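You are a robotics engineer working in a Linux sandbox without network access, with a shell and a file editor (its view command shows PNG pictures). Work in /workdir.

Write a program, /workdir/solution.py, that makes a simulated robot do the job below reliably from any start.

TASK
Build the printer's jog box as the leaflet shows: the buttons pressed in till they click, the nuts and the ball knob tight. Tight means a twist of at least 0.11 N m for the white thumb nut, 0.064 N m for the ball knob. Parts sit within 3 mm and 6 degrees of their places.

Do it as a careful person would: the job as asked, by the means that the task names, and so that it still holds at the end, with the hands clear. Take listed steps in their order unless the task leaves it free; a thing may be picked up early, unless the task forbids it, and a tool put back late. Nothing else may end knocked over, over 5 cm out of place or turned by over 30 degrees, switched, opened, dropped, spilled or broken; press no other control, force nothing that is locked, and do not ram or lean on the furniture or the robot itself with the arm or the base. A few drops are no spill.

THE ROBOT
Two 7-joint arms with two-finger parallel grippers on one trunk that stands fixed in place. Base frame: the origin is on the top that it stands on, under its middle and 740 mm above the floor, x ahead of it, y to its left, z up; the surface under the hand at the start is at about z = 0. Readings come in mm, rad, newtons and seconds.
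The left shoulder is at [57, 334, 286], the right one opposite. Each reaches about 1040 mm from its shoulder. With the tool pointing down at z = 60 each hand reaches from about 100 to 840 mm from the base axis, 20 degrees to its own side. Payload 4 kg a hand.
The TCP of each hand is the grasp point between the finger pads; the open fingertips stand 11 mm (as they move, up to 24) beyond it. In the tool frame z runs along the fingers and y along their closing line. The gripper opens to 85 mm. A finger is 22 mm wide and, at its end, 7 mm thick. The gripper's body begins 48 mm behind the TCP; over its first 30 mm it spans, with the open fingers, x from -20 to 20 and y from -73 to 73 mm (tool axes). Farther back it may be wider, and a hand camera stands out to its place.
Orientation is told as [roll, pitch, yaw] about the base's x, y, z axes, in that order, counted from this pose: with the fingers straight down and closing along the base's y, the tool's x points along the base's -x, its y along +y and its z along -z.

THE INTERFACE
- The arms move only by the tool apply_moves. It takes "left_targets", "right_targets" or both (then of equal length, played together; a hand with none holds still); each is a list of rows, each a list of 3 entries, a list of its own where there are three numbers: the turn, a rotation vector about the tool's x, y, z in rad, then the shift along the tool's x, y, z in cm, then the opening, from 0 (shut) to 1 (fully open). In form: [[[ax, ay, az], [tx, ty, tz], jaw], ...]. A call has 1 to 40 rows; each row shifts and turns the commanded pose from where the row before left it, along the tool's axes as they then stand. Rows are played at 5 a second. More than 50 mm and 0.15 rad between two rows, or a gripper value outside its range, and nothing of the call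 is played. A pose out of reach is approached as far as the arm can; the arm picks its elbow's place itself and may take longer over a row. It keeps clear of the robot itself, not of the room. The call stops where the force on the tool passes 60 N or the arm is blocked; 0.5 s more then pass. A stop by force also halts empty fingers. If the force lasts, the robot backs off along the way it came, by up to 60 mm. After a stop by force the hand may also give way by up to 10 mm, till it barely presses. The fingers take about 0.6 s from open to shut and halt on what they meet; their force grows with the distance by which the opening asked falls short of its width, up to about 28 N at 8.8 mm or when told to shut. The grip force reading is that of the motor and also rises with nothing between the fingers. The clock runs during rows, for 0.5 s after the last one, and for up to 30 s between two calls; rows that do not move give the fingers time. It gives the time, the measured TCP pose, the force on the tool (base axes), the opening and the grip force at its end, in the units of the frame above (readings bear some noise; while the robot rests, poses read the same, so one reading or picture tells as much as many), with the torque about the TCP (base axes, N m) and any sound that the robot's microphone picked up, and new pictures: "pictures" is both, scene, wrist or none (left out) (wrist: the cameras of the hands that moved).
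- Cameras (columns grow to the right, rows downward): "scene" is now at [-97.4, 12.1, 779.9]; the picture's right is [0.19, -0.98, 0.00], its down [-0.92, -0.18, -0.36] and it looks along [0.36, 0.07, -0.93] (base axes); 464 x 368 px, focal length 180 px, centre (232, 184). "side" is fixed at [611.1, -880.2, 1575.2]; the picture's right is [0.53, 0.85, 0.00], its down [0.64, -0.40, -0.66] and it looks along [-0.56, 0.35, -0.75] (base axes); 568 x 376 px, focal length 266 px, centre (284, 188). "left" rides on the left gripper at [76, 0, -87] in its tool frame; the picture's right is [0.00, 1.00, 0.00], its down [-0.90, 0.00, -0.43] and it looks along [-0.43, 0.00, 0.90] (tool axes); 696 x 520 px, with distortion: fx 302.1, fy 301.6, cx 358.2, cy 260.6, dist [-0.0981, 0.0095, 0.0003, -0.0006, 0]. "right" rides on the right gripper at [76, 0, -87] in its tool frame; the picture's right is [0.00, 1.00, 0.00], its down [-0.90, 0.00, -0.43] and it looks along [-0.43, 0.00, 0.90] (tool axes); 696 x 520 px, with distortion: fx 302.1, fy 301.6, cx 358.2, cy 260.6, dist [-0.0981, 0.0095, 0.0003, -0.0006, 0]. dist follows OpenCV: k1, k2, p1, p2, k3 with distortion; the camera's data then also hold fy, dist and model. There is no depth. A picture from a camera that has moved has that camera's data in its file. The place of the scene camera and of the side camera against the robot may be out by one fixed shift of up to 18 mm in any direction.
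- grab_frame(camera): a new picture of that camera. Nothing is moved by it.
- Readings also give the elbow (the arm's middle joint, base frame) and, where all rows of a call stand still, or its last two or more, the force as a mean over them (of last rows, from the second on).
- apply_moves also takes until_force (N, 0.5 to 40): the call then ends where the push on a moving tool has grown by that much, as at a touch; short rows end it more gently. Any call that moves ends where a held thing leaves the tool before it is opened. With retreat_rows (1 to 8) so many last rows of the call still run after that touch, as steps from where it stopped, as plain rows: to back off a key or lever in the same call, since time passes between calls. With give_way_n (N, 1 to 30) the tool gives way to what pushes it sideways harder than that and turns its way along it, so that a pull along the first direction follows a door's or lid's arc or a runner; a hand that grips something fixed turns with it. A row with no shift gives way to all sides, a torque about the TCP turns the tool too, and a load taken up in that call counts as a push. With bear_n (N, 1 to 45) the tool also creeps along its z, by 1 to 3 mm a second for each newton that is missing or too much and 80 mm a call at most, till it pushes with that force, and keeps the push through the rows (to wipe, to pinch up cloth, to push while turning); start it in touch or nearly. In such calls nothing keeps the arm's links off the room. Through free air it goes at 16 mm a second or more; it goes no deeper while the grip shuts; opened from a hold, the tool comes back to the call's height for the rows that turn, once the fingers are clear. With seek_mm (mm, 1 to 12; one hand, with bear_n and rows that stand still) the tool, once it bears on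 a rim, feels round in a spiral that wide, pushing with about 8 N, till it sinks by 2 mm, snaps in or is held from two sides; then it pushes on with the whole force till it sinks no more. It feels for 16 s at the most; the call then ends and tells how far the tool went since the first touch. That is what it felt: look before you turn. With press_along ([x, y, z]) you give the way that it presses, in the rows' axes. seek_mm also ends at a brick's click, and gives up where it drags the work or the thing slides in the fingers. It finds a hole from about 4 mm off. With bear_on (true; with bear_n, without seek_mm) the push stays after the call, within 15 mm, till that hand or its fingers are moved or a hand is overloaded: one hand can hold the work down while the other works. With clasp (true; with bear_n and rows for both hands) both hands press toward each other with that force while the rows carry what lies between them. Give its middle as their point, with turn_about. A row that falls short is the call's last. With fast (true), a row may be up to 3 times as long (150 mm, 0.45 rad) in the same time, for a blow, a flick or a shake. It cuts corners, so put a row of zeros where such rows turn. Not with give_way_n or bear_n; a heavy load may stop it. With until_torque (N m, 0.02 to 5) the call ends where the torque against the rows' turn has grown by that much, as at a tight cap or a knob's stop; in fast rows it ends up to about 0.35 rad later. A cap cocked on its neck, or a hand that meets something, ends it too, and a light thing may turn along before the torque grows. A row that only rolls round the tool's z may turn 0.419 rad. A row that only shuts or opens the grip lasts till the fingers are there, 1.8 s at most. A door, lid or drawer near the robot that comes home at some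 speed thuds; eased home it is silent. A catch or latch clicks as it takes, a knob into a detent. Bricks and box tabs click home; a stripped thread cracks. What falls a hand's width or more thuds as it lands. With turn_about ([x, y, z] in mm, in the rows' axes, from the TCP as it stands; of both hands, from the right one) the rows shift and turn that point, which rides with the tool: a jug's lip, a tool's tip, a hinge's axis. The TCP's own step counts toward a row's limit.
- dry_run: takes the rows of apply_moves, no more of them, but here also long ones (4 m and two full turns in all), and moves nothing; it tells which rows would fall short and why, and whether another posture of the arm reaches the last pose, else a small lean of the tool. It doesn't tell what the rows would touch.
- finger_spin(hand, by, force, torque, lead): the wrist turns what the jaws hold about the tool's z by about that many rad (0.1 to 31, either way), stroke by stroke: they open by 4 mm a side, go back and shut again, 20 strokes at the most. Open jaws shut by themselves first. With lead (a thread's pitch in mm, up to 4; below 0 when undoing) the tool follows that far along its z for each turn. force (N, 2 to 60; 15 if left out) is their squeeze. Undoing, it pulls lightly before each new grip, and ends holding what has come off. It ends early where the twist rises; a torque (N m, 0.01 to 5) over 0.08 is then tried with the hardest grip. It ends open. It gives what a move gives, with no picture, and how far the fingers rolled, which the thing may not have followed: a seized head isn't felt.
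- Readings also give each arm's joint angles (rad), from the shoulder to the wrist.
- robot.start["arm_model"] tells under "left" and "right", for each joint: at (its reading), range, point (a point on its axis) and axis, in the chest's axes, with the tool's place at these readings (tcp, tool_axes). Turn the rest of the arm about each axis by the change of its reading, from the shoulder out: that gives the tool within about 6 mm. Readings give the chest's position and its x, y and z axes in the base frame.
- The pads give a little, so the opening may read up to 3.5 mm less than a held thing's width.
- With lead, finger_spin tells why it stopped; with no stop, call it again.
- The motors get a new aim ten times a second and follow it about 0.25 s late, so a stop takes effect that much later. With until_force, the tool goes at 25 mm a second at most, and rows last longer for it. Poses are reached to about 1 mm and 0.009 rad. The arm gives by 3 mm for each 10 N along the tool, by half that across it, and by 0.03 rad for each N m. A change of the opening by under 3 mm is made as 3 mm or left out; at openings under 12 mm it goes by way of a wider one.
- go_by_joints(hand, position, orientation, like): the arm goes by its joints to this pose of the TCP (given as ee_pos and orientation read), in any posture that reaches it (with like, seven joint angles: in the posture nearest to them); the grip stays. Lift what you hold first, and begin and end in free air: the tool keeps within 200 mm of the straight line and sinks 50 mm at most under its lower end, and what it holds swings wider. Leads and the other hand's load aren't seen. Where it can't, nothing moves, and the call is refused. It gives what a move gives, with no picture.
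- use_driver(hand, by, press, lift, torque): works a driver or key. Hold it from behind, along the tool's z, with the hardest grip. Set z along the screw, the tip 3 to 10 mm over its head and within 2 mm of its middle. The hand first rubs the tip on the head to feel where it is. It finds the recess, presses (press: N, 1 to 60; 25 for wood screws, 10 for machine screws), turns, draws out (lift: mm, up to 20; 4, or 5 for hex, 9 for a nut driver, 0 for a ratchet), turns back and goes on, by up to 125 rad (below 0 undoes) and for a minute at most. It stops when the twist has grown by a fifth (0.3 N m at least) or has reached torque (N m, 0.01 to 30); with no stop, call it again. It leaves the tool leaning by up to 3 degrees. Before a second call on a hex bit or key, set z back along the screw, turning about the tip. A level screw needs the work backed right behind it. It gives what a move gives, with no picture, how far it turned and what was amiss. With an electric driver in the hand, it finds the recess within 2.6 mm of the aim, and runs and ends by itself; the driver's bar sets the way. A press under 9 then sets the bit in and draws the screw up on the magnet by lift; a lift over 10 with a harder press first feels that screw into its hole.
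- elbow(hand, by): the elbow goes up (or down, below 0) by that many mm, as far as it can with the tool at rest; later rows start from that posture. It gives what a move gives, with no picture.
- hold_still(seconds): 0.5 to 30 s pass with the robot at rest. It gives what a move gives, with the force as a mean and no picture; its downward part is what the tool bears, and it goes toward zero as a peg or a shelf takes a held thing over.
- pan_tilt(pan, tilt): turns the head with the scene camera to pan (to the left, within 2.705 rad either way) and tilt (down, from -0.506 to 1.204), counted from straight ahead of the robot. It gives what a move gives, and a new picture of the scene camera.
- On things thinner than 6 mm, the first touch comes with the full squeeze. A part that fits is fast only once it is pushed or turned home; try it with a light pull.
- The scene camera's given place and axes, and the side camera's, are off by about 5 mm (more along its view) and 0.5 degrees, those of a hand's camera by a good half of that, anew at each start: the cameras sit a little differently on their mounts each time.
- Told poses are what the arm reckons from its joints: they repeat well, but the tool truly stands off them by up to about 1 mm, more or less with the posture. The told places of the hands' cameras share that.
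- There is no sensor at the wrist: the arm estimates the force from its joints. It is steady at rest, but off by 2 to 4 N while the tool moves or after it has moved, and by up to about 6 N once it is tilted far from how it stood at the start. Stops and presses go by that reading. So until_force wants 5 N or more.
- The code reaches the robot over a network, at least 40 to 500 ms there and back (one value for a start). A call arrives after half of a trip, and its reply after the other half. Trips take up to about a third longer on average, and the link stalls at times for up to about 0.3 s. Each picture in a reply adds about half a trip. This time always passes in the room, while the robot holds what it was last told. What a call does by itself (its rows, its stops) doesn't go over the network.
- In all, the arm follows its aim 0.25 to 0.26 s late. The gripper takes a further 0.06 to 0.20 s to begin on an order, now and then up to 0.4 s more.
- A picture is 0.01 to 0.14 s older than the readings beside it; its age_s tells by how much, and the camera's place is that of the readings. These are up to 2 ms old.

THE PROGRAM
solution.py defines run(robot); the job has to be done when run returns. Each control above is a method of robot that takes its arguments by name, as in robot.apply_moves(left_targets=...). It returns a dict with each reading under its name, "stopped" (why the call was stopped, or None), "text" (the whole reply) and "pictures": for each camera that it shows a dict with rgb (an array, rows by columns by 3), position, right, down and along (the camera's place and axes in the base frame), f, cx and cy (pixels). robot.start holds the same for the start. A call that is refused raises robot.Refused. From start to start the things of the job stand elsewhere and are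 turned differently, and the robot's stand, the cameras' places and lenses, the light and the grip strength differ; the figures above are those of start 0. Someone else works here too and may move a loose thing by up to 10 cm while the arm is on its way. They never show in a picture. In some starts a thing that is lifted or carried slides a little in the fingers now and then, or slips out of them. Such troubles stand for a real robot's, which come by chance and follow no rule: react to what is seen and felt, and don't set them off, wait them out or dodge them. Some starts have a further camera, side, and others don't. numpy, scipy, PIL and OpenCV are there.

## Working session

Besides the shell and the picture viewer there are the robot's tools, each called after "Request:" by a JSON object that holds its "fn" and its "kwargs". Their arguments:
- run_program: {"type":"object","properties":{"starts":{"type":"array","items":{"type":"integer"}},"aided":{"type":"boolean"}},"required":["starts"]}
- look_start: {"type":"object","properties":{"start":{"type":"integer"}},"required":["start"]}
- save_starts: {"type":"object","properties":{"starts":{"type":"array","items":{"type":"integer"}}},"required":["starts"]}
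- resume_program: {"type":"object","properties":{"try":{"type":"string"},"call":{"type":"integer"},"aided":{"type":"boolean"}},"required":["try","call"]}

Start 0 reads:
t: 0.0
left_ee_pos: [507.2, 304.3, 317.6]
left_orientation: [-0.002, 0.0, 0.002]
left_ft_force: [0.0, 0.0, 0.0]
left_moment: [0.0, 0.0, 0.0]
left_grip_width: 85.1
left_grasp_force: 0.0
left_joint angles: [-0.618, 0.581, -1.183, 1.389, 0.534, 1.517, 2.609]
left_elbow: [239.0, 469.0, 641.0]
right_ee_pos: [442.0, -127.4, 304.3]
right_orientation: [0.0, 0.0, 0.002]
right_ft_force: [0.0, 0.0, 0.0]
right_moment: [0.0, 0.0, 0.0]
right_grip_width: 85.1
right_grasp_force: 0.1
right_joint angles: [0.016, 0.384, -0.686, 1.484, 0.244, 1.361, 2.426]
right_elbow: [214.0, -334.0, 677.9]
chest position: [-0.2, 0.1, 285.7]
chest axes: [[1.0, 0.0004, 0.0], [-0.0004, 1.0, 0.0], [0.0, 0.0, 1.0]]
head pan, tilt: [0.192, 1.201]
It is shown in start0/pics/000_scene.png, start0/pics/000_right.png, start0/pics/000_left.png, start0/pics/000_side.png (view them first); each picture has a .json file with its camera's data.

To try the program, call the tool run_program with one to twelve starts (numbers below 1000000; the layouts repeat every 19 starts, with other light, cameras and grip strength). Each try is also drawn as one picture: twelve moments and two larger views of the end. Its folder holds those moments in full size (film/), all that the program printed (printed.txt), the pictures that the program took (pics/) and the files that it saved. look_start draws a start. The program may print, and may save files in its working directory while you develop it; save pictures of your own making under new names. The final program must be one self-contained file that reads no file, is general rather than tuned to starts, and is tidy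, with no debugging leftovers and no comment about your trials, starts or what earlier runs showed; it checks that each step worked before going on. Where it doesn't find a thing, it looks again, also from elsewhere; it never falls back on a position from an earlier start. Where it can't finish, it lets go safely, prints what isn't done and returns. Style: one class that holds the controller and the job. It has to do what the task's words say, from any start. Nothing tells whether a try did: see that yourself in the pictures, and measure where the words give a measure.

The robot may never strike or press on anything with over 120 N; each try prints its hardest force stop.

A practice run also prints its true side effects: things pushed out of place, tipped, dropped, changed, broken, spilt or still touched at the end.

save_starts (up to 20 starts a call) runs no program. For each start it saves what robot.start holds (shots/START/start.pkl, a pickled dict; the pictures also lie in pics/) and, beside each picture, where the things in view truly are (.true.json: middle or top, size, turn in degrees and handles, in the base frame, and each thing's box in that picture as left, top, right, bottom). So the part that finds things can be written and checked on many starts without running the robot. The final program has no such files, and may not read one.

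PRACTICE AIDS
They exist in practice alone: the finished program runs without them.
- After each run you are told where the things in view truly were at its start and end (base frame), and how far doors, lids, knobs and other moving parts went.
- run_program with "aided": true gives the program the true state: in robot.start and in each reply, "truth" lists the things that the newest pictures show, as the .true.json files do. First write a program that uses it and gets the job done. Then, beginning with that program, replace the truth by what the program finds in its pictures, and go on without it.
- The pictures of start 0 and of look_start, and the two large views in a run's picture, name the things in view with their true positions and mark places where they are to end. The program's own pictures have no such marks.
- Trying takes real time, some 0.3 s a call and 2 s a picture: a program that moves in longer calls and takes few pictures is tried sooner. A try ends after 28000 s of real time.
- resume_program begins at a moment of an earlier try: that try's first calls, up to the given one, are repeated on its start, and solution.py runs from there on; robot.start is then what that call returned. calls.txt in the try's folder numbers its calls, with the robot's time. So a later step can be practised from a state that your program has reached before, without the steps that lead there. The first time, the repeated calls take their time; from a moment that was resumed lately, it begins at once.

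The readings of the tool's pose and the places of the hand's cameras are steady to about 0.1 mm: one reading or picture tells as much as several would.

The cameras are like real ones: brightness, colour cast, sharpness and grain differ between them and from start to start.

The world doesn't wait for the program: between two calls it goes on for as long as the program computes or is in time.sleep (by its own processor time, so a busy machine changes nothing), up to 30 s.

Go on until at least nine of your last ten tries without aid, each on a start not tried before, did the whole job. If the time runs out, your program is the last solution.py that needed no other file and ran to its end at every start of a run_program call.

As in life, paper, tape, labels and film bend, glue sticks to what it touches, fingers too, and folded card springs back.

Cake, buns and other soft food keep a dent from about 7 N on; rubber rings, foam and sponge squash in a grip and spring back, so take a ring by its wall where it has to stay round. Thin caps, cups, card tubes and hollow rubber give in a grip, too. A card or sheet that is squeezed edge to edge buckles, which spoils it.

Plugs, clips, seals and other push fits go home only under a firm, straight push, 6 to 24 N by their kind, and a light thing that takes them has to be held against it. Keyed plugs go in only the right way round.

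```bash
cd /workdir; ls -laR . | head -60; cat start0/pics/*.json; nproc; free -g; python3 -V
```

```text
.:
total 16
drwxr-xr-x  4 agent agent 4096 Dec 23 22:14 .
drwxr-xr-x 22 root  root  4096 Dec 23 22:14 ..
drwxr-xr-x  2 agent agent 4096 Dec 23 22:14 pics
drwxr-xr-x  3 agent agent 4096 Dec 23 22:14 start0

./pics:
total 8
drwxr-xr-x 2 agent agent 4096 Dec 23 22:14 .
drwxr-xr-x 4 agent agent 4096 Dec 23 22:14 ..

./start0:
total 12
drwxr-xr-x 3 agent agent 4096 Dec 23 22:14 .
drwxr-xr-x 4 agent agent 4096 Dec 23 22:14 ..
drwxr-xr-x 2 agent agent 4096 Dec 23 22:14 pics

./start0/pics:
total 1700
drwxr-xr-x 2 agent agent   4096 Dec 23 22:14 .
drwxr-xr-x 3 agent agent   4096 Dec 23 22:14 ..
-rw-r--r-- 1 agent agent    271 Jan  1  1970 000_left.json
-rw-r--r-- 1 agent agent 552826 Jan  1  1970 000_left.png
-rw-r--r-- 1 agent agent    272 Jan  1  1970 000_right.json
-rw-r--r-- 1 agent agent 528136 Jan  1  1970 000_right.png
-rw-r--r-- 1 agent agent    191 Jan  1  1970 000_scene.json
-rw-r--r-- 1 agent agent 260328 Jan  1  1970 000_scene.png
-rw-r--r-- 1 agent agent    195 Jan  1  1970 000_side.json
-rw-r--r-- 1 agent agent 371857 Jan  1  1970 000_side.png
{"position": [431.5, 304.0, 404.4], "right": [-0.002, 1.0, -0.0007], "down": [0.9018, 0.0021, 0.4324], "along": [0.4324, 0.0002, -0.9018], "f": 302.1, "cx": 358.2, "cy": 260.6, "fy": 301.6, "dist": [-0.0981, 0.0095, 0.0003, -0.0006, 0], "model": "radial", "age_s": 0.088}{"position": [365.2, -128.1, 390.4], "right": [-0.0008, 1.0, 0.0008], "down": [0.9018, 0.0004, 0.4321], "along": [0.4321, 0.0011, -0.9018], "f": 302.1, "cx": 358.2, "cy": 260.6, "fy": 301.6, "dist": [-0.0981, 0.0095, 0.0003, -0.0006, 0], "model": "radial", "age_s": 0.084}{"position": [-97.4, 12.1, 779.9], "right": [0.1905, -0.9817, 0.0], "down": [-0.915,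 -0.1775, -0.3624], "along": [0.3557, 0.069, -0.932], "f": 179.6, "cx": 232.0, "cy": 184.0, "age_s": 0.092}{"position": [611.1, -880.2, 1575.2], "right": [0.5277, 0.8495, 0.0], "down": [0.6389, -0.3969, -0.659], "along": [-0.5598, 0.3477, -0.7522], "f": 265.8, "cx": 284.0, "cy": 188.0, "age_s": 0.089}2
               total        used        free      shared  buff/cache   available
Mem:               3           0           3           0           0           3
Swap:              0           0           0
Python 3.13.15
```

View /workdir/start0/pics/000_scene.png

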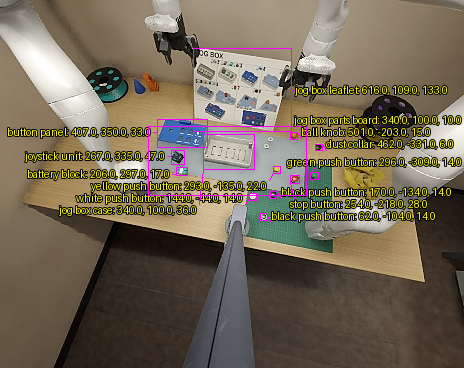

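View /workdir/start0/pics/000_right.png

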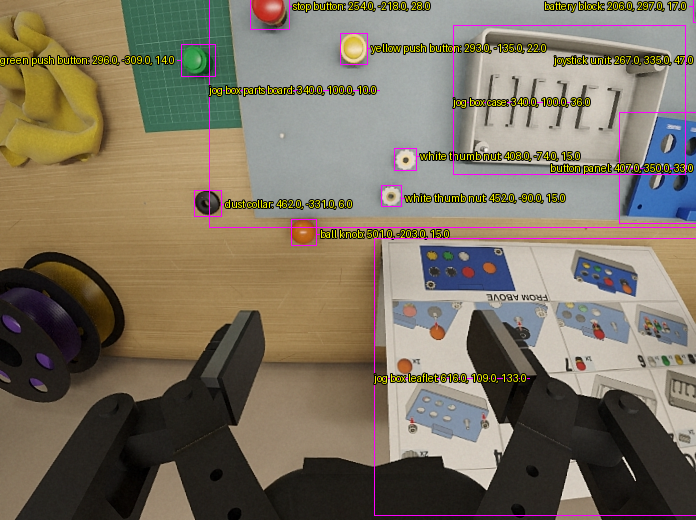

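View /workdir/start0/pics/000_left.png

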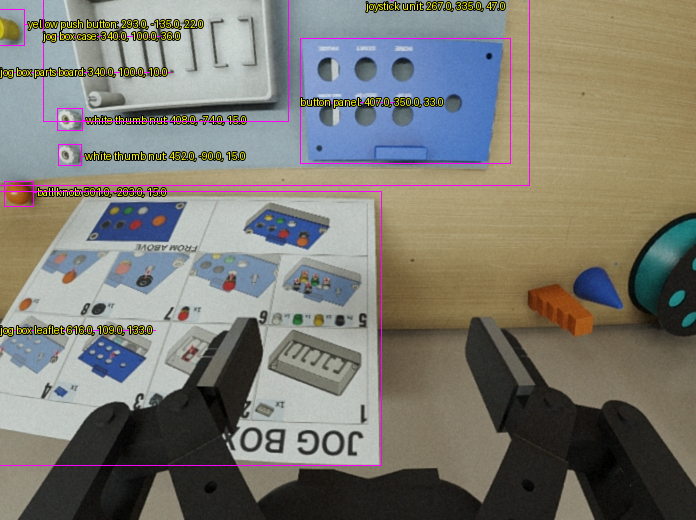

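View /workdir/start0/pics/000_side.png

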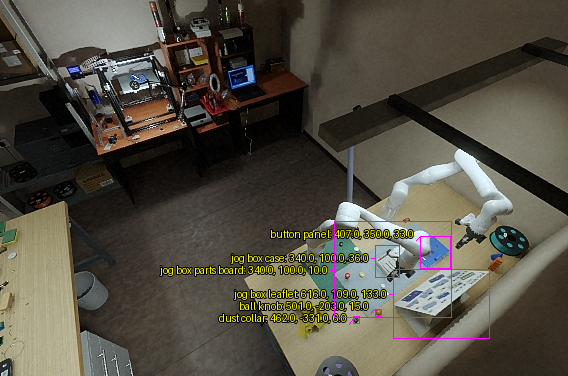

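Request:
{"fn": "save_starts", "kwargs": {"starts": [0,1,2,3,4,5,6,7,8,9,10,11,12,13,14,15,16,17,18]}}

```text
shots/0: start.pkl, pics/000_scene.true.json, pics/000_right.true.json, pics/000_left.true.json, pics/000_side.true.json
shots/1: start.pkl, pics/000_scene.true.json, pics/000_right.true.json, pics/000_left.true.json, pics/000_side.true.json
shots/2: start.pkl, pics/000_scene.true.json, pics/000_right.true.json, pics/000_left.true.json, pics/000_side.true.json
shots/3: start.pkl, pics/000_scene.true.json, pics/000_right.true.json, pics/000_left.true.json, pics/000_side.true.json
shots/4: start.pkl, pics/000_scene.true.json, pics/000_right.true.json, pics/000_left.true.json, pics/000_side.true.json
shots/5: start.pkl, pics/000_scene.true.json, pics/000_right.true.json, pics/000_left.true.json, pics/000_side.true.json
shots/6: start.pkl, pics/000_scene.true.json, pics/000_right.true.json, pics/000_left.true.json, pics/000_side.true.json
shots/7: start.pkl, pics/000_scene.true.json, pics/000_right.true.json, pics/000_left.true.json, pics/000_side.true.json
shots/8: start.pkl, pics/000_scene.true.json, pics/000_right.true.json, pics/000_left.true.json, pics/000_side.true.json
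shots/9: start.pkl, pics/000_scene.true.json, pics/000_right.true.json, pics/000_left.true.json, pics/000_side.true.json
shots/10: start.pkl, pics/000_scene.true.json, pics/000_right.true.json, pics/000_left.true.json, pics/000_side.true.json
shots/11: start.pkl, pics/000_scene.true.json, pics/000_right.true.json, pics/000_left.true.json, pics/000_side.true.json
shots/12: start.pkl, pics/000_scene.true.json, pics/000_right.true.json, pics/000_left.true.json, pics/000_side.true.json
shots/13: start.pkl, pics/000_scene.true.json, pics/000_right.true.json, pics/000_left.true.json, pics/000_side.true.json
shots/14: start.pkl, pics/000_scene.true.json, pics/000_right.true.json, pics/000_left.true.json, pics/000_side.true.json
shots/15: start.pkl, pics/000_scene.true.json, pics/000_right.true.json, pics/000_left.true.json, pics/000_side.true.json
shots/16: start.pkl, pics/000_scene.true.json, pics/000_right.true.json, pics/000_left.true.json, pics/000_side.true.json
shots/17: start.pkl, pics/000_scene.true.json, pics/000_right.true.json, pics/000_left.true.json, pics/000_side.true.json
shots/18: start.pkl, pics/000_scene.true.json, pics/000_right.true.json, pics/000_left.true.json, pics/000_side.true.json
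```

```bash
cd /workdir; ls -R shots/0; cat shots/0/pics/000_scene.true.json; echo; python3 -c "
import pickle
d=pickle.load(open('shots/0/start.pkl','rb'))
for k,v in d.items():
    if k=='pictures':
        for c,p in v.items(): print(c,{a:(b if a!='rgb' else b.shape) for a,b in p.items()})
    else: print(k,':',v)
"
```

```text
shots/0:
pics
start.pkl

shots/0/pics:
000_left.json
000_left.png
000_left.true.json
000_right.json
000_right.png
000_right.true.json
000_scene.json
000_scene.png
000_scene.true.json
000_side.json
000_side.png
000_side.true.json
{"time_s": 0.0, "things": [{"name": "joystick unit", "centre": [267.0, 335.0, 47.0], "size": [42.0, 42.0, 78.0], "yaw": 73.0, "tilt": 0, "foot_top_z": [8.0, 86.0], "box": [171, 150, 184, 164]}, {"name": "battery block", "centre": [206.0, 297.0, 17.0], "size": [34.0, 46.0, 17.0], "yaw": -177.0, "tilt": 0, "foot_top_z": [8.0, 25.0], "box": [176, 167, 187, 175]}, {"name": "button panel", "centre": [407.0, 350.0, 33.0], "size": [220.0, 130.0, 25.0], "yaw": -90.0, "tilt": 0, "foot_top_z": [20.0, 45.0], "box": [157, 119, 207, 147]}, {"name": "dust collar", "centre": [462.0, -331.0, 6.0], "size": [32.0, 32.0, 12.0], "yaw": -13.0, "tilt": 0, "foot_top_z": [0.0, 12.0], "box": [315, 144, 322, 150]}, {"name": "white thumb nut", "centre": [408.0, -74.0, 15.0], "size": [24.0, 24.0, 14.0], "yaw": 68.0, "tilt": 0, "foot_top_z": [8.0, 22.0]}, {"name": "white thumb nut", "centre": [452.0, -90.0, 15.0], "size": [24.0, 24.0, 14.0], "yaw": 29.0, "tilt": 0, "foot_top_z": [8.0, 22.0]}, {"name": "ball knob", "centre": [501.0, -203.0, 15.0], "size": [34.0, 33.0, 30.0], "yaw": 121.0, "tilt": 0, "foot_top_z": [0.0, 31.0], "box": [290, 132, 297, 139]}, {"name": "white push button", "centre": [144.0, -44.0, 14.0], "size": [28.0, 28.0, 28.0], "yaw":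 -134.0, "tilt": 0, "foot_top_z": [0.0, 29.0], "box": [249, 193, 256, 200]}, {"name": "green push button", "centre": [296.0, -309.0, 14.0], "size": [28.0, 28.0, 28.0], "yaw": -59.0, "tilt": 0, "foot_top_z": [0.0, 29.0], "box": [310, 172, 318, 179]}, {"name": "yellow push button", "centre": [293.0, -135.0, 22.0], "size": [28.0, 28.0, 28.0], "yaw": -49.0, "tilt": 0, "foot_top_z": [8.0, 37.0], "box": [273, 166, 280, 173]}, {"name": "black push button", "centre": [170.0, -134.0, 14.0], "size": [28.0, 28.0, 28.0], "yaw": -116.0, "tilt": 0, "foot_top_z": [0.0, 29.0], "box": [270, 191, 277, 198]}, {"name": "black push button", "centre": [62.0, -104.0, 14.0], "size": [28.0, 28.0, 28.0], "yaw": -149.0, "tilt": 0, "foot_top_z": [0.0, 29.0], "box": [260, 213, 267, 220]}, {"name": "stop button", "centre": [254.0, -218.0, 28.0], "size": [31.0, 31.0, 40.0], "yaw": 22.0, "tilt": 0, "foot_top_z": [8.0, 49.0], "box": [290, 175, 299, 183]}, {"name": "jog box leaflet", "centre": [616.0, 109.0, 133.0], "size": [420.0, 193.0, 265.0], "yaw": -91.0, "tilt": 0, "foot_top_z": [0.0, 265.0], "box": [193, 48, 291, 131]}, {"name": "jog box case", "centre": [340.0, 100.0, 36.0], "size": [220.0, 130.0, 57.0], "yaw": -90.0, "tilt": 0, "foot_top_z": [8.0, 65.0], "box": [203, 134, 254, 169]}, {"name": "jog box parts board", "centre": [340.0, 100.0, 10.0], "size": [740.0, 290.0, 20.0], "yaw": -90.0, "tilt": 0, "foot_top_z": [0.0, 20.0], "box": [148, 126, 306, 195]}]}
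stopped : None
text : t: 0.0
left_ee_pos: [507.2, 304.3, 317.6]
left_orientation: [-0.002, 0.0, 0.002]
left_ft_force: [0.0, 0.0, 0.0]
left_moment: [0.0, 0.0, 0.0]
left_grip_width: 85.1
left_grasp_force: 0.0
left_joint angles: [-0.618, 0.581, -1.183, 1.389, 0.534, 1.517, 2.609]
left_elbow: [239.0, 469.0, 641.0]
right_ee_pos: [442.0, -127.4, 304.3]
right_orientation: [0.0, 0.0, 0.002]
right_ft_force: [0.0, 0.0, 0.0]
right_moment: [0.0, 0.0, 0.0]
right_grip_width: 85.1
right_grasp_force: 0.1
right_joint angles: [0.016, 0.384, -0.686, 1.484, 0.244, 1.361, 2.426]
right_elbow: [214.0, -334.0, 677.9]
chest position: [-0.2, 0.1, 285.7]
chest axes: [[1.0, 0.0004, 0.0], [-0.0004, 1.0, 0.0], [0.0, 0.0, 1.0]]
head pan, tilt: [0.192, 1.201]
t : 0.0
left_ee_pos : [507.2, 304.3, 317.6]
left_orientation : [-0.002, 0.0, 0.002]
left_ft_force : [0.0, 0.0, 0.0]
left_moment : [0.0, 0.0, 0.0]
left_grip_width : 85.1
left_grasp_force : 0.0
left_joint angles : [-0.618, 0.581, -1.183, 1.389, 0.534, 1.517, 2.609]
left_elbow : [239.0, 469.0, 641.0]
right_ee_pos : [442.0, -127.4, 304.3]
right_orientation : [0.0, 0.0, 0.002]
right_ft_force : [0.0, 0.0, 0.0]
right_moment : [0.0, 0.0, 0.0]
right_grip_width : 85.1
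right_grasp_force : 0.1
right_joint angles : [0.016, 0.384, -0.686, 1.484, 0.244, 1.361, 2.426]
right_elbow : [214.0, -334.0, 677.9]
chest position : [-0.2, 0.1, 285.7]
chest axes : [[1.0, 0.0004, 0.0], [-0.0004, 1.0, 0.0], [0.0, 0.0, 1.0]]
head pan, tilt : [0.192, 1.201]
scene {'position': array([-97.4,  12.1, 779.9]), 'right': array([ 0.1905, -0.9817,  0.    ]), 'down': array([-0.915 , -0.1775, -0.3624]), 'along': array([ 0.3557,  0.069 , -0.932 ]), 'f': 179.6, 'cx': 232.0, 'cy': 184.0, 'age_s': 0.092, 'rgb': (368, 464, 3)}
right {'position': array([ 365.2, -128.1,  390.4]), 'right': array([-8.e-04,  1.e+00,  8.e-04]), 'down': array([9.018e-01, 4.000e-04, 4.321e-01]), 'along': array([ 0.4321,  0.0011, -0.9018]), 'f': 302.1, 'cx': 358.2, 'cy': 260.6, 'fy': 301.6, 'dist': array([-0.0981,  0.0095,  0.0003, -0.0006,  0.    ]), 'model': 'radial', 'age_s': 0.084, 'rgb': (520, 696, 3)}
left {'position': array([431.5, 304. , 404.4]), 'right': array([-2.e-03,  1.e+00, -7.e-04]), 'down': array([0.9018, 0.0021, 0.4324]), 'along': array([ 4.324e-01,  2.000e-04, -9.018e-01]), 'f': 302.1, 'cx': 358.2, 'cy': 260.6, 'fy': 301.6, 'dist': array([-0.0981,  0.0095,  0.0003, -0.0006,  0.    ]), 'model': 'radial', 'age_s': 0.088, 'rgb': (520, 696, 3)}
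side {'position': array([ 611.1, -880.2, 1575.2]), 'right': array([0.5277, 0.8495, 0.    ]), 'down': array([ 0.6389, -0.3969, -0.659 ]), 'along': array([-0.5598,  0.3477, -0.7522]), 'f': 265.8, 'cx': 284.0, 'cy': 188.0, 'age_s': 0.089, 'rgb': (376, 568, 3)}
arm_model : {'left': {'at': [-0.61697, 0.58154, -1.18316, 1.38963, 0.53372, 1.51582, 2.60874], 'range': [[-3.05433, 3.05433], [-2.19911, 2.19911], [-3.05433, 3.05433], [0.03491, 2.53073], [-3.05433, 3.05433], [-2.04204, 2.04204], [-3.05433, 3.05433]], 'point': [[60.0, 330.0, -128.3], [56.9, 334.4, 0.0], [147.5, 406.4, 175.8], [239.1, 468.5, 354.9], [415.9, 358.3, 346.9], [507.0, 304.6, 341.2], [507.1, 304.2, 173.8]], 'axis': [[0.0, 0.0, -1.0], [-0.5786, 0.8156, 0.0], [0.448, 0.3178, 0.8356], [0.4122, 0.756, -0.5085], [0.8611, -0.5057, -0.0537], [0.5064, 0.8623, -0.0005], [0.0008, -0.0011, -1.0]], 'slides': [False, False, False, False, False, False, False], 'tcp': [507.2, 304.1, 31.7], 'tool_axes': [[-1.0, -0.0019, -0.0008], [-0.0019, 1.0, -0.0011], [0.0008, -0.0011, -1.0]]}, 'right': {'at': [0.01484, 0.38327, -0.68539, 1.48423, 0.24435, 1.36048, 2.42653], 'range': [[-3.05433, 3.05433], [-2.19911, 2.19911], [-3.05433, 3.05433], [0.03491, 2.53073], [-3.05433, 3.05433], [-2.04204, 2.04204], [-3.05433, 3.05433]], 'point': [[60.0, -330.0, -128.3], [60.1, -335.4, 0.0], [138.8, -340.6, 195.2], [213.7, -334.5, 391.8], [363.7, -195.9, 349.9], [441.8, -127.8, 327.8], [441.8, -127.6, 160.4]], 'axis': [[0.0, 0.0, 1.0], [-0.0149, 0.9999, 0.0], [-0.3739, -0.0056, -0.9275], [-0.5985, 0.7654, 0.2367], [-0.7382, -0.6417, 0.2082], [-0.656, 0.7547, 0.0], [-0.0004, -0.0003, 1.0]], 'slides': [False, False, False, False, False, False, False], 'tcp': [441.8, -127.6, 18.3], 'tool_axes': [[-1.0, -0.0005, -0.0004], [-0.0005, 1.0, 0.0003], [0.0004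, 0.0003, -1.0]]}}
```

```bash
cd /workdir; python3 -c "
import json,pickle,glob
import numpy as np
from PIL import Image
for s in range(19):
    th={}
    d=pickle.load(open(f'shots/{s}/start.pkl','rb'))
    print('---',s,d['left_ee_pos'],d['right_ee_pos'],d['head pan, tilt'],d['chest position'],list(d['pictures']), d['pictures']['left']['f'],d['pictures']['left']['rgb'].shape,d['pictures']['scene']['f'],d['pictures']['scene']['rgb'].shape)
    for f in glob.glob(f'shots/{s}/pics/*.true.json'):
        for t in json.load(open(f))['things']:
            th[(t['name'],tuple(t['centre']))]=t
    for k in sorted(th): t=th[k]; print('   ',t['name'],t['centre'],t['size'],t['yaw'],t['tilt'],t['foot_top_z'])
ims=[Image.open(f'shots/{s}/pics/000_scene.png') for s in range(19)]
W=Image.new('RGB',(464*4,300*5))
for i,im in enumerate(ims): W.paste(im.crop((0,0,464,300)),(464*(i%4),300*(i//4)))
W.save('/tmp/scenes.png')
" > /tmp/o.txt; head -110 /tmp/o.txt; grep -- '---' /tmp/o.txt
```

```text
--- 0 [507.2, 304.3, 317.6] [442.0, -127.4, 304.3] [0.192, 1.201] [-0.2, 0.1, 285.7] ['scene', 'right', 'left', 'side'] 302.1 (520, 696, 3) 179.6 (368, 464, 3)
    ball knob [501.0, -203.0, 15.0] [34.0, 33.0, 30.0] 121.0 0 [0.0, 31.0]
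    battery block [206.0, 297.0, 17.0] [34.0, 46.0, 17.0] -177.0 0 [8.0, 25.0]
    black push button [62.0, -104.0, 14.0] [28.0, 28.0, 28.0] -149.0 0 [0.0, 29.0]
    black push button [170.0, -134.0, 14.0] [28.0, 28.0, 28.0] -116.0 0 [0.0, 29.0]
    button panel [407.0, 350.0, 33.0] [220.0, 130.0, 25.0] -90.0 0 [20.0, 45.0]
    dust collar [462.0, -331.0, 6.0] [32.0, 32.0, 12.0] -13.0 0 [0.0, 12.0]
    green push button [296.0, -309.0, 14.0] [28.0, 28.0, 28.0] -59.0 0 [0.0, 29.0]
    jog box case [340.0, 100.0, 36.0] [220.0, 130.0, 57.0] -90.0 0 [8.0, 65.0]
    jog box leaflet [616.0, 109.0, 133.0] [420.0, 193.0, 265.0] -91.0 0 [0.0, 265.0]
    jog box parts board [340.0, 100.0, 10.0] [740.0, 290.0, 20.0] -90.0 0 [0.0, 20.0]
    joystick unit [267.0, 335.0, 47.0] [42.0, 42.0, 78.0] 73.0 0 [8.0, 86.0]
    stop button [254.0, -218.0, 28.0] [31.0, 31.0, 40.0] 22.0 0 [8.0, 49.0]
    white push button [144.0, -44.0, 14.0] [28.0, 28.0, 28.0] -134.0 0 [0.0, 29.0]
    white thumb nut [408.0, -74.0, 15.0] [24.0, 24.0, 14.0] 68.0 0 [8.0, 22.0]
    white thumb nut [452.0, -90.0, 15.0] [24.0, 24.0, 14.0] 29.0 0 [8.0, 22.0]
    yellow push button [293.0, -135.0, 22.0] [28.0, 28.0, 28.0] -49.0 0 [8.0, 37.0]
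--- 0 [507.2, 304.3, 317.6] [442.0, -127.4, 304.3] [0.192, 1.201] [-0.2, 0.1, 285.7] ['scene', 'right', 'left', 'side'] 302.1 (520, 696, 3) 179.6 (368, 464, 3)Traceback (most recent call last):
  File "<string>", line 8, in <module>
    print('---',s,d['left_ee_pos'],d['right_ee_pos'],d['head pan, tilt'],d['chest position'],list(d['pictures']), d['pictures']['left']['f'],d['pictures']['left']['rgb'].shape,d['pictures']['scene']['f'],d['pictures']['scene']['rgb'].shape)
                                                     ~^^^^^^^^^^^^^^^^^^
KeyError: 'head pan, tilt'
```

View /tmp/scenes.png

```text
The path /tmp/scenes.png does not exist. Please provide a valid path.
```

```bash
cd /workdir; python3 -c "
import json,pickle,glob
import numpy as np
from PIL import Image
for s in range(19):
    th={}
    d=pickle.load(open(f'shots/{s}/start.pkl','rb'))
    print('---',s,d['left_ee_pos'],d['right_ee_pos'],d.get('head pan, tilt'),d['chest position'],list(d['pictures']), d['pictures']['left']['f'],d['pictures']['left']['rgb'].shape,d['pictures']['scene']['f'],d['pictures']['scene']['rgb'].shape)
    for f in glob.glob(f'shots/{s}/pics/*.true.json'):
        for t in json.load(open(f))['things']:
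            th[(t['name'],tuple(t['centre']))]=t
    for k in sorted(th): t=th[k]; print('   ',t['name'],t['centre'],t['size'],t['yaw'],t['tilt'],t['foot_top_z'])
ims=[Image.open(f'shots/{s}/pics/000_scene.png') for s in range(19)]
W=Image.new('RGB',(464*4,300*5))
for i,im in enumerate(ims): W.paste(im.crop((0,0,464,300)),(464*(i%4),300*(i//4)))
W.save('/tmp/scenes.png')
" > /tmp/o.txt; sed -n 18,90p /tmp/o.txt; grep -- '---' /tmp/o.txt; python3 -c "
import pickle
d=pickle.load(open('shots/1/start.pkl','rb'));print(d['text']); print(d['pictures']['scene'])
"
```

```text
--- 1 [519.4, 528.2, 281.2] [373.6, -41.3, 332.3] None [-0.1, -0.0, 285.8] ['scene', 'right', 'left', 'side'] 302.1 (520, 696, 3) 216.4 (368, 464, 3)
    ball knob [576.0, -224.0, 15.0] [34.0, 33.0, 30.0] 121.0 0 [0.0, 31.0]
    battery block [186.0, 307.0, 14.0] [34.0, 46.0, 17.0] -87.0 15 [0.0, 29.0]
    black push button [322.0, -114.0, 22.0] [28.0, 28.0, 28.0] -148.0 0 [8.0, 37.0]
    black push button [365.0, -167.0, 22.0] [28.0, 28.0, 28.0] -8.0 0 [8.0, 37.0]
    button panel [407.0, 350.0, 33.0] [220.0, 130.0, 25.0] -90.0 0 [20.0, 45.0]
    dust collar [396.0, -291.0, 6.0] [32.0, 32.0, 12.0] -46.0 0 [0.0, 12.0]
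    green push button [134.0, -42.0, 14.0] [28.0, 28.0, 28.0] -173.0 0 [0.0, 29.0]
    jog box case [340.0, 100.0, 36.0] [220.0, 130.0, 57.0] -90.0 0 [8.0, 65.0]
    joystick unit [290.0, 375.0, 47.0] [42.0, 42.0, 78.0] 28.0 0 [8.0, 86.0]
    printed cone [660.0, 680.0, 35.0] [60.0, 60.0, 70.0] -90.0 0 [0.0, 70.0]
    radio module [159.0, 425.0, 7.0] [26.0, 48.0, 14.0] 157.0 0 [0.0, 14.0]
    trial print [680.0, 600.0, 45.0] [50.0, 30.0, 90.0] -76.0 0 [0.0, 90.0]
    white push button [303.0, -220.0, 22.0] [28.0, 28.0, 28.0] 159.0 0 [8.0, 37.0]
    white thumb nut [465.0, 122.0, 15.0] [24.0, 24.0, 14.0] 171.0 0 [8.0, 22.0]
    white thumb nut [496.0, -91.0, 9.0] [24.0, 24.0, 14.0] 164.0 20 [-3.0, 21.0]
    yellow push button [296.0, -50.0, 22.0] [28.0, 28.0, 28.0] 2.0 0 [8.0, 37.0]
--- 2 [497.0, 301.7, 312.8] [443.7, -121.8, 331.1] [-0.009, 1.15] [0.0, -0.1, 285.7] ['scene', 'right', 'left', 'side'] 302.1 (520, 696, 3) 181.4 (368, 464, 3)
    ball knob [464.0, -203.0, 23.0] [34.0, 33.0, 30.0] 162.0 0 [8.0, 39.0]
    battery block [210.0, 265.0, 17.0] [34.0, 46.0, 17.0] -180.0 0 [8.0, 25.0]
    black push button [167.0, -85.0, 14.0] [28.0, 28.0, 28.0] 116.0 0 [0.0, 29.0]
    black push button [271.0, -305.0, 22.0] [28.0, 28.0, 28.0] -151.0 0 [8.0, 37.0]
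    button panel [407.0, 300.0, 33.0] [220.0, 130.0, 25.0] -90.0 0 [20.0, 45.0]
    dust collar [469.0, -370.0, 6.0] [32.0, 32.0, 12.0] 141.0 0 [0.0, 12.0]
    green push button [238.0, -119.0, 22.0] [28.0, 28.0, 28.0] 142.0 0 [8.0, 37.0]
    jog box case [340.0, 50.0, 36.0] [220.0, 130.0, 57.0] -90.0 0 [8.0, 65.0]
    jog box leaflet [610.0, -35.0, 133.0] [420.0, 193.0, 265.0] -87.0 0 [0.0, 265.0]
    joystick unit [102.0, 180.0, 39.0] [42.0, 42.0, 78.0] -114.0 0 [0.0, 78.0]
    radio module [209.0, 439.0, 11.0] [26.0, 48.0, 14.0] 154.0 10 [0.0, 23.0]
    stop button [211.0, -170.0, 28.0] [31.0, 31.0, 40.0] -168.0 0 [8.0, 49.0]
    white push button [60.0, -128.0, 14.0] [28.0, 28.0, 28.0] -41.0 0 [0.0, 29.0]
    white thumb nut [473.0, -82.0, 15.0] [24.0, 24.0, 14.0] -85.0 0 [8.0, 22.0]
    white thumb nut [473.0, 28.0, 15.0] [24.0, 24.0, 14.0] 85.0 0 [8.0, 22.0]
    yellow push button [211.0, -292.0, 22.0] [28.0, 28.0, 28.0] -137.0 0 [8.0, 37.0]
--- 3 [339.2, 163.7, 357.4] [438.8, -137.3, 320.0] None [0.0, 0.1, 285.7] ['scene', 'right', 'left', 'side'] 302.1 (520, 696, 3) 205.2 (368, 464, 3)
    ball knob [501.0, -272.0, 15.0] [34.0, 33.0, 30.0] -119.0 0 [0.0, 31.0]
    battery block [171.0, 267.0, 12.0] [34.0, 46.0, 17.0] -160.0 14 [0.0, 25.0]
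    black push button [204.0, -210.0, 22.0] [28.0, 28.0, 28.0] 179.0 0 [8.0, 37.0]
    black push button [286.0, -358.0, 22.0] [28.0, 28.0, 28.0] 29.0 0 [8.0, 37.0]
    button panel [407.0, 250.0, 33.0] [220.0, 130.0, 25.0] -90.0 0 [20.0, 45.0]
    dust collar [480.0, -391.0, 6.0] [32.0, 32.0, 12.0] -84.0 0 [0.0, 12.0]
    green push button [133.0, -229.0, 14.0] [28.0, 28.0, 28.0] 93.0 0 [0.0, 29.0]
    jog box case [340.0, 0.0, 36.0] [220.0, 130.0, 57.0] -90.0 0 [8.0, 65.0]
    jog box leaflet [624.0, -12.0, 133.0] [420.0, 193.0, 265.0] -91.0 0 [0.0, 265.0]
    joystick unit [196.0, 180.0, 47.0] [42.0, 42.0, 78.0] 3.0 0 [8.0, 86.0]
    radio module [257.0, 377.0, 12.0] [26.0, 48.0, 14.0] 88.0 26 [0.0, 24.0]
    stop button [103.0, -144.0, 20.0] [31.0, 31.0, 40.0] 49.0 0 [0.0, 41.0]
    white push button [290.0, -204.0, 22.0] [28.0, 28.0, 28.0] 167.0 0 [8.0, 37.0]
    white thumb nut [483.0, -195.0, 15.0] [24.0, 24.0, 14.0] 11.0 2 [8.0, 22.0]
    white thumb nut [499.0, 46.0, 12.0] [24.0, 24.0, 14.0] 91.0 90 [-3.0, 26.0]
    yellow push button [361.0, -204.0, 22.0] [28.0, 28.0, 28.0] -147.0 0 [8.0, 37.0]
--- 4 [443.5, 122.7, 338.9] [484.6, -246.0, 293.6] None [-0.1, 0.0, 285.7] ['scene', 'right', 'left', 'side'] 302.1 (520, 696, 3) 249.2 (368, 464, 3)
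    ball knob [415.0, -257.0, 23.0] [34.0, 33.0, 30.0] 26.0 0 [8.0, 39.0]
    battery block [137.0, 231.0, 9.0] [34.0, 46.0, 17.0] -18.0 0 [0.0, 17.0]
    black push button [170.0, -251.0, 13.0] [28.0, 28.0, 28.0] 122.0 84 [-5.0, 31.0]
    black push button [197.0, -364.0, 22.0] [28.0, 28.0, 28.0] 4.0 0 [8.0, 37.0]
    button panel [407.0, 250.0, 33.0] [220.0, 130.0, 25.0] -90.0 0 [20.0, 45.0]
    dust collar [478.0, -314.0, 14.0] [32.0, 32.0, 12.0] 159.0 0 [8.0, 20.0]
    green push button [279.0, -222.0, 22.0] [28.0, 28.0, 28.0] -145.0 0 [8.0, 37.0]
    jog box case [340.0, 0.0, 36.0] [220.0, 130.0, 57.0] -90.0 0 [8.0, 65.0]
    jog box leaflet [618.0, 40.0, 133.0] [420.0, 193.0, 265.0] -91.0 0 [0.0, 265.0]
    joystick unit [269.0, 245.0, 47.0] [42.0, 42.0, 78.0] 149.0 0 [8.0, 86.0]
    radio module [175.0, 311.0, 11.0] [26.0, 48.0, 14.0] -164.0 19 [0.0, 21.0]
    stop button [286.0, -427.0, 20.0] [31.0, 31.0, 40.0] 63.0 0 [0.0, 41.0]
    white push button [215.0, -134.0, 22.0] [28.0, 28.0, 28.0] -91.0 0 [8.0, 37.0]
    white thumb nut [442.0, -1.0, 15.0] [24.0, 24.0, 14.0] -105.0 0 [8.0, 22.0]
    white thumb nut [484.0, -78.0, 15.0] [24.0, 24.0, 14.0] -47.0 2 [7.0, 22.0]
    yellow push button [267.0, -369.0, 22.0] [28.0, 28.0, 28.0] 36.0 0 [8.0, 37.0]
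--- 5 [434.8, 149.9, 332.8] [471.3, -271.4, 335.4] None [0.2, -0.0, 285.8] ['scene', 'right', 'left', 'side'] 302.1 (520, 696, 3) 215.2 (368, 464, 3)
    ball knob [571.0, -327.0, 15.0] [34.0, 33.0, 30.0] -23.0 0 [0.0, 31.0]
    battery block [175.0, 188.0, 13.0] [34.0, 46.0, 17.0] -52.0 10 [0.0, 26.0]
    black push button [244.0, -283.0, 22.0] [28.0, 28.0, 28.0] 162.0 0 [8.0, 37.0]
    button panel [407.0, 200.0, 33.0] [220.0, 130.0, 25.0] -90.0 0 [20.0, 45.0]
--- 0 [507.2, 304.3, 317.6] [442.0, -127.4, 304.3] [0.192, 1.201] [-0.2, 0.1, 285.7] ['scene', 'right', 'left', 'side'] 302.1 (520, 696, 3) 179.6 (368, 464, 3)
--- 1 [519.4, 528.2, 281.2] [373.6, -41.3, 332.3] None [-0.1, -0.0, 285.8] ['scene', 'right', 'left', 'side'] 302.1 (520, 696, 3) 216.4 (368, 464, 3)
--- 2 [497.0, 301.7, 312.8] [443.7, -121.8, 331.1] [-0.009, 1.15] [0.0, -0.1, 285.7] ['scene', 'right', 'left', 'side'] 302.1 (520, 696, 3) 181.4 (368, 464, 3)
--- 3 [339.2, 163.7, 357.4] [438.8, -137.3, 320.0] None [0.0, 0.1, 285.7] ['scene', 'right', 'left', 'side'] 302.1 (520, 696, 3) 205.2 (368, 464, 3)
--- 4 [443.5, 122.7, 338.9] [484.6, -246.0, 293.6] None [-0.1, 0.0, 285.7] ['scene', 'right', 'left', 'side'] 302.1 (520, 696, 3) 249.2 (368, 464, 3)
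--- 5 [434.8, 149.9, 332.8] [471.3, -271.4, 335.4] None [0.2, -0.0, 285.8] ['scene', 'right', 'left', 'side'] 302.1 (520, 696, 3) 215.2 (368, 464, 3)
--- 6 [432.2, 157.2, 257.3] [508.8, -270.8, 260.0] [0.18, 1.058] [0.2, -0.1, 285.9] ['scene', 'right', 'left', 'side'] 302.1 (520, 696, 3) 228.5 (368, 464, 3)
--- 7 [455.4, 298.5, 274.2] [369.4, -69.1, 358.8] [0.028, 1.201] [-0.0, 0.1, 285.6] ['scene', 'right', 'left', 'side'] 302.1 (520, 696, 3) 187.9 (368, 464, 3)
--- 8 [410.7, 207.9, 316.5] [436.2, -145.7, 284.1] None [-0.1, -0.0, 286.1] ['scene', 'right', 'left', 'side'] 302.1 (520, 696, 3) 208.9 (368, 464, 3)
--- 9 [441.4, 126.1, 293.3] [464.3, -283.2, 314.4] None [0.1, -0.0, 285.8] ['scene', 'right', 'left', 'side'] 302.1 (520, 696, 3) 209.5 (368, 464, 3)
--- 10 [441.8, 426.9, 253.6] [454.4, -67.7, 278.0] None [0.1, -0.0, 286.0] ['scene', 'right', 'left', 'side'] 302.1 (520, 696, 3) 259.2 (368, 464, 3)
--- 11 [420.5, 185.2, 266.4] [488.3, -238.3, 328.4] [-0.112, 1.201] [-0.0, 0.1, 285.8] ['scene', 'right', 'left', 'side'] 302.1 (520, 696, 3) 174.9 (368, 464, 3)
--- 12 [405.3, 217.2, 291.7] [495.3, -225.3, 313.0] None [-0.0, -0.2, 285.7] ['scene', 'right', 'left', 'side'] 302.1 (520, 696, 3) 280.1 (368, 464, 3)
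--- 13 [445.7, 311.0, 310.1] [365.8, -87.3, 358.9] [0.243, 1.093] [-0.1, 0.0, 285.7] ['scene', 'right', 'left', 'side'] 302.1 (520, 696, 3) 192.2 (368, 464, 3)
--- 14 [457.1, 294.0, 259.2] [370.4, -61.2, 331.5] [0.044, 1.112] [-0.0, -0.0, 285.8] ['scene', 'right', 'left', 'side'] 302.1 (520, 696, 3) 228.5 (368, 464, 3)
--- 15 [492.2, 298.3, 276.9] [440.8, -130.7, 279.5] None [0.1, 0.2, 285.8] ['scene', 'right', 'left', 'side'] 302.1 (520, 696, 3) 254.5 (368, 464, 3)
--- 16 [434.6, 149.1, 272.2] [478.8, -257.5, 343.2] None [-0.1, 0.0, 285.8] ['scene', 'right', 'left', 'side'] 302.1 (520, 696, 3) 288.7 (368, 464, 3)
--- 17 [428.3, 167.3, 341.5] [478.0, -259.2, 280.8] None [-0.0, 0.1, 285.9] ['scene', 'right', 'left', 'side'] 302.1 (520, 696, 3) 384.6 (368, 464, 3)
--- 18 [431.0, 160.1, 276.8] [423.2, -180.2, 334.7] None [-0.1, 0.0, 285.9] ['scene', 'right', 'left', 'side'] 302.1 (520, 696, 3) 243.4 (368, 464, 3)
t: 0.0
left_ee_pos: [519.4, 528.2, 281.2]
left_orientation: [0.0, 0.0, 0.0]
left_ft_force: [0.0, 0.0, 0.0]
left_moment: [0.0, 0.0, 0.0]
left_grip_width: 85.2
left_grasp_force: 0.1
left_joint angles: [-0.002, 0.529, 0.695, 1.332, -0.333, 1.396, -2.456]
left_elbow: [276.0, 337.1, 647.0]
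right_ee_pos: [373.6, -41.3, 332.3]
right_orientation: [0.0, 0.0, 0.0]
right_ft_force: [0.0, 0.0, 0.0]
right_moment: [0.0, 0.0, 0.0]
right_grip_width: 85.2
right_grasp_force: 0.2
right_joint angles: [0.602, 0.288, -0.188, 1.442, 0.054, 1.417, 2.349]
right_elbow: [161.0, -266.9, 689.9]
chest position: [-0.1, -0.0, 285.8]
chest axes: [[1.0, 0.0, 0.0], [0.0, 1.0, 0.0], [0.0, 0.0, 1.0]]
{'position': array([-2283.7,   827.3,  1472.5]), 'right': array([-0.7805, -0.6252,  0.    ]), 'down': array([-0.3559,  0.4443, -0.8222]), 'along': array([ 0.514 , -0.6417, -0.5692]), 'f': 216.4, 'cx': 232.0, 'cy': 184.0, 'age_s': 0.039, 'rgb': array([[[31, 24, 19],
        [34, 24, 18],
        [30, 23, 15],
        ...,
        [37, 27, 17],
        [36, 26, 19],
        [36, 29, 17]],

       [[31, 24, 16],
        [32, 23, 15],
        [29, 20, 11],
        ...,
        [36, 23, 16],
        [36, 23, 18],
        [36, 27, 20]],

       [[34, 24, 17],
        [34, 24, 16],
        [34, 24, 15],
        ...,
        [35, 22, 16],
        [34, 24, 18],
        [38, 27, 19]],

       ...,

       [[91, 75, 64],
        [93, 78, 66],
        [95, 78, 68],
        ...,
        [68, 54, 44],
        [69, 54, 45],
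        [69, 54, 44]],

       [[88, 70, 59],
        [90, 74, 64],
        [93, 77, 69],
        ...,
        [69, 54, 44],
        [68, 55, 45],
        [70, 56, 48]],

       [[89, 72, 63],
        [95, 78, 68],
        [91, 75, 64],
        ...,
        [70, 55, 44],
        [68, 55, 44],
        [68, 52, 44]]], shape=(368, 464, 3), dtype=uint8)}
```

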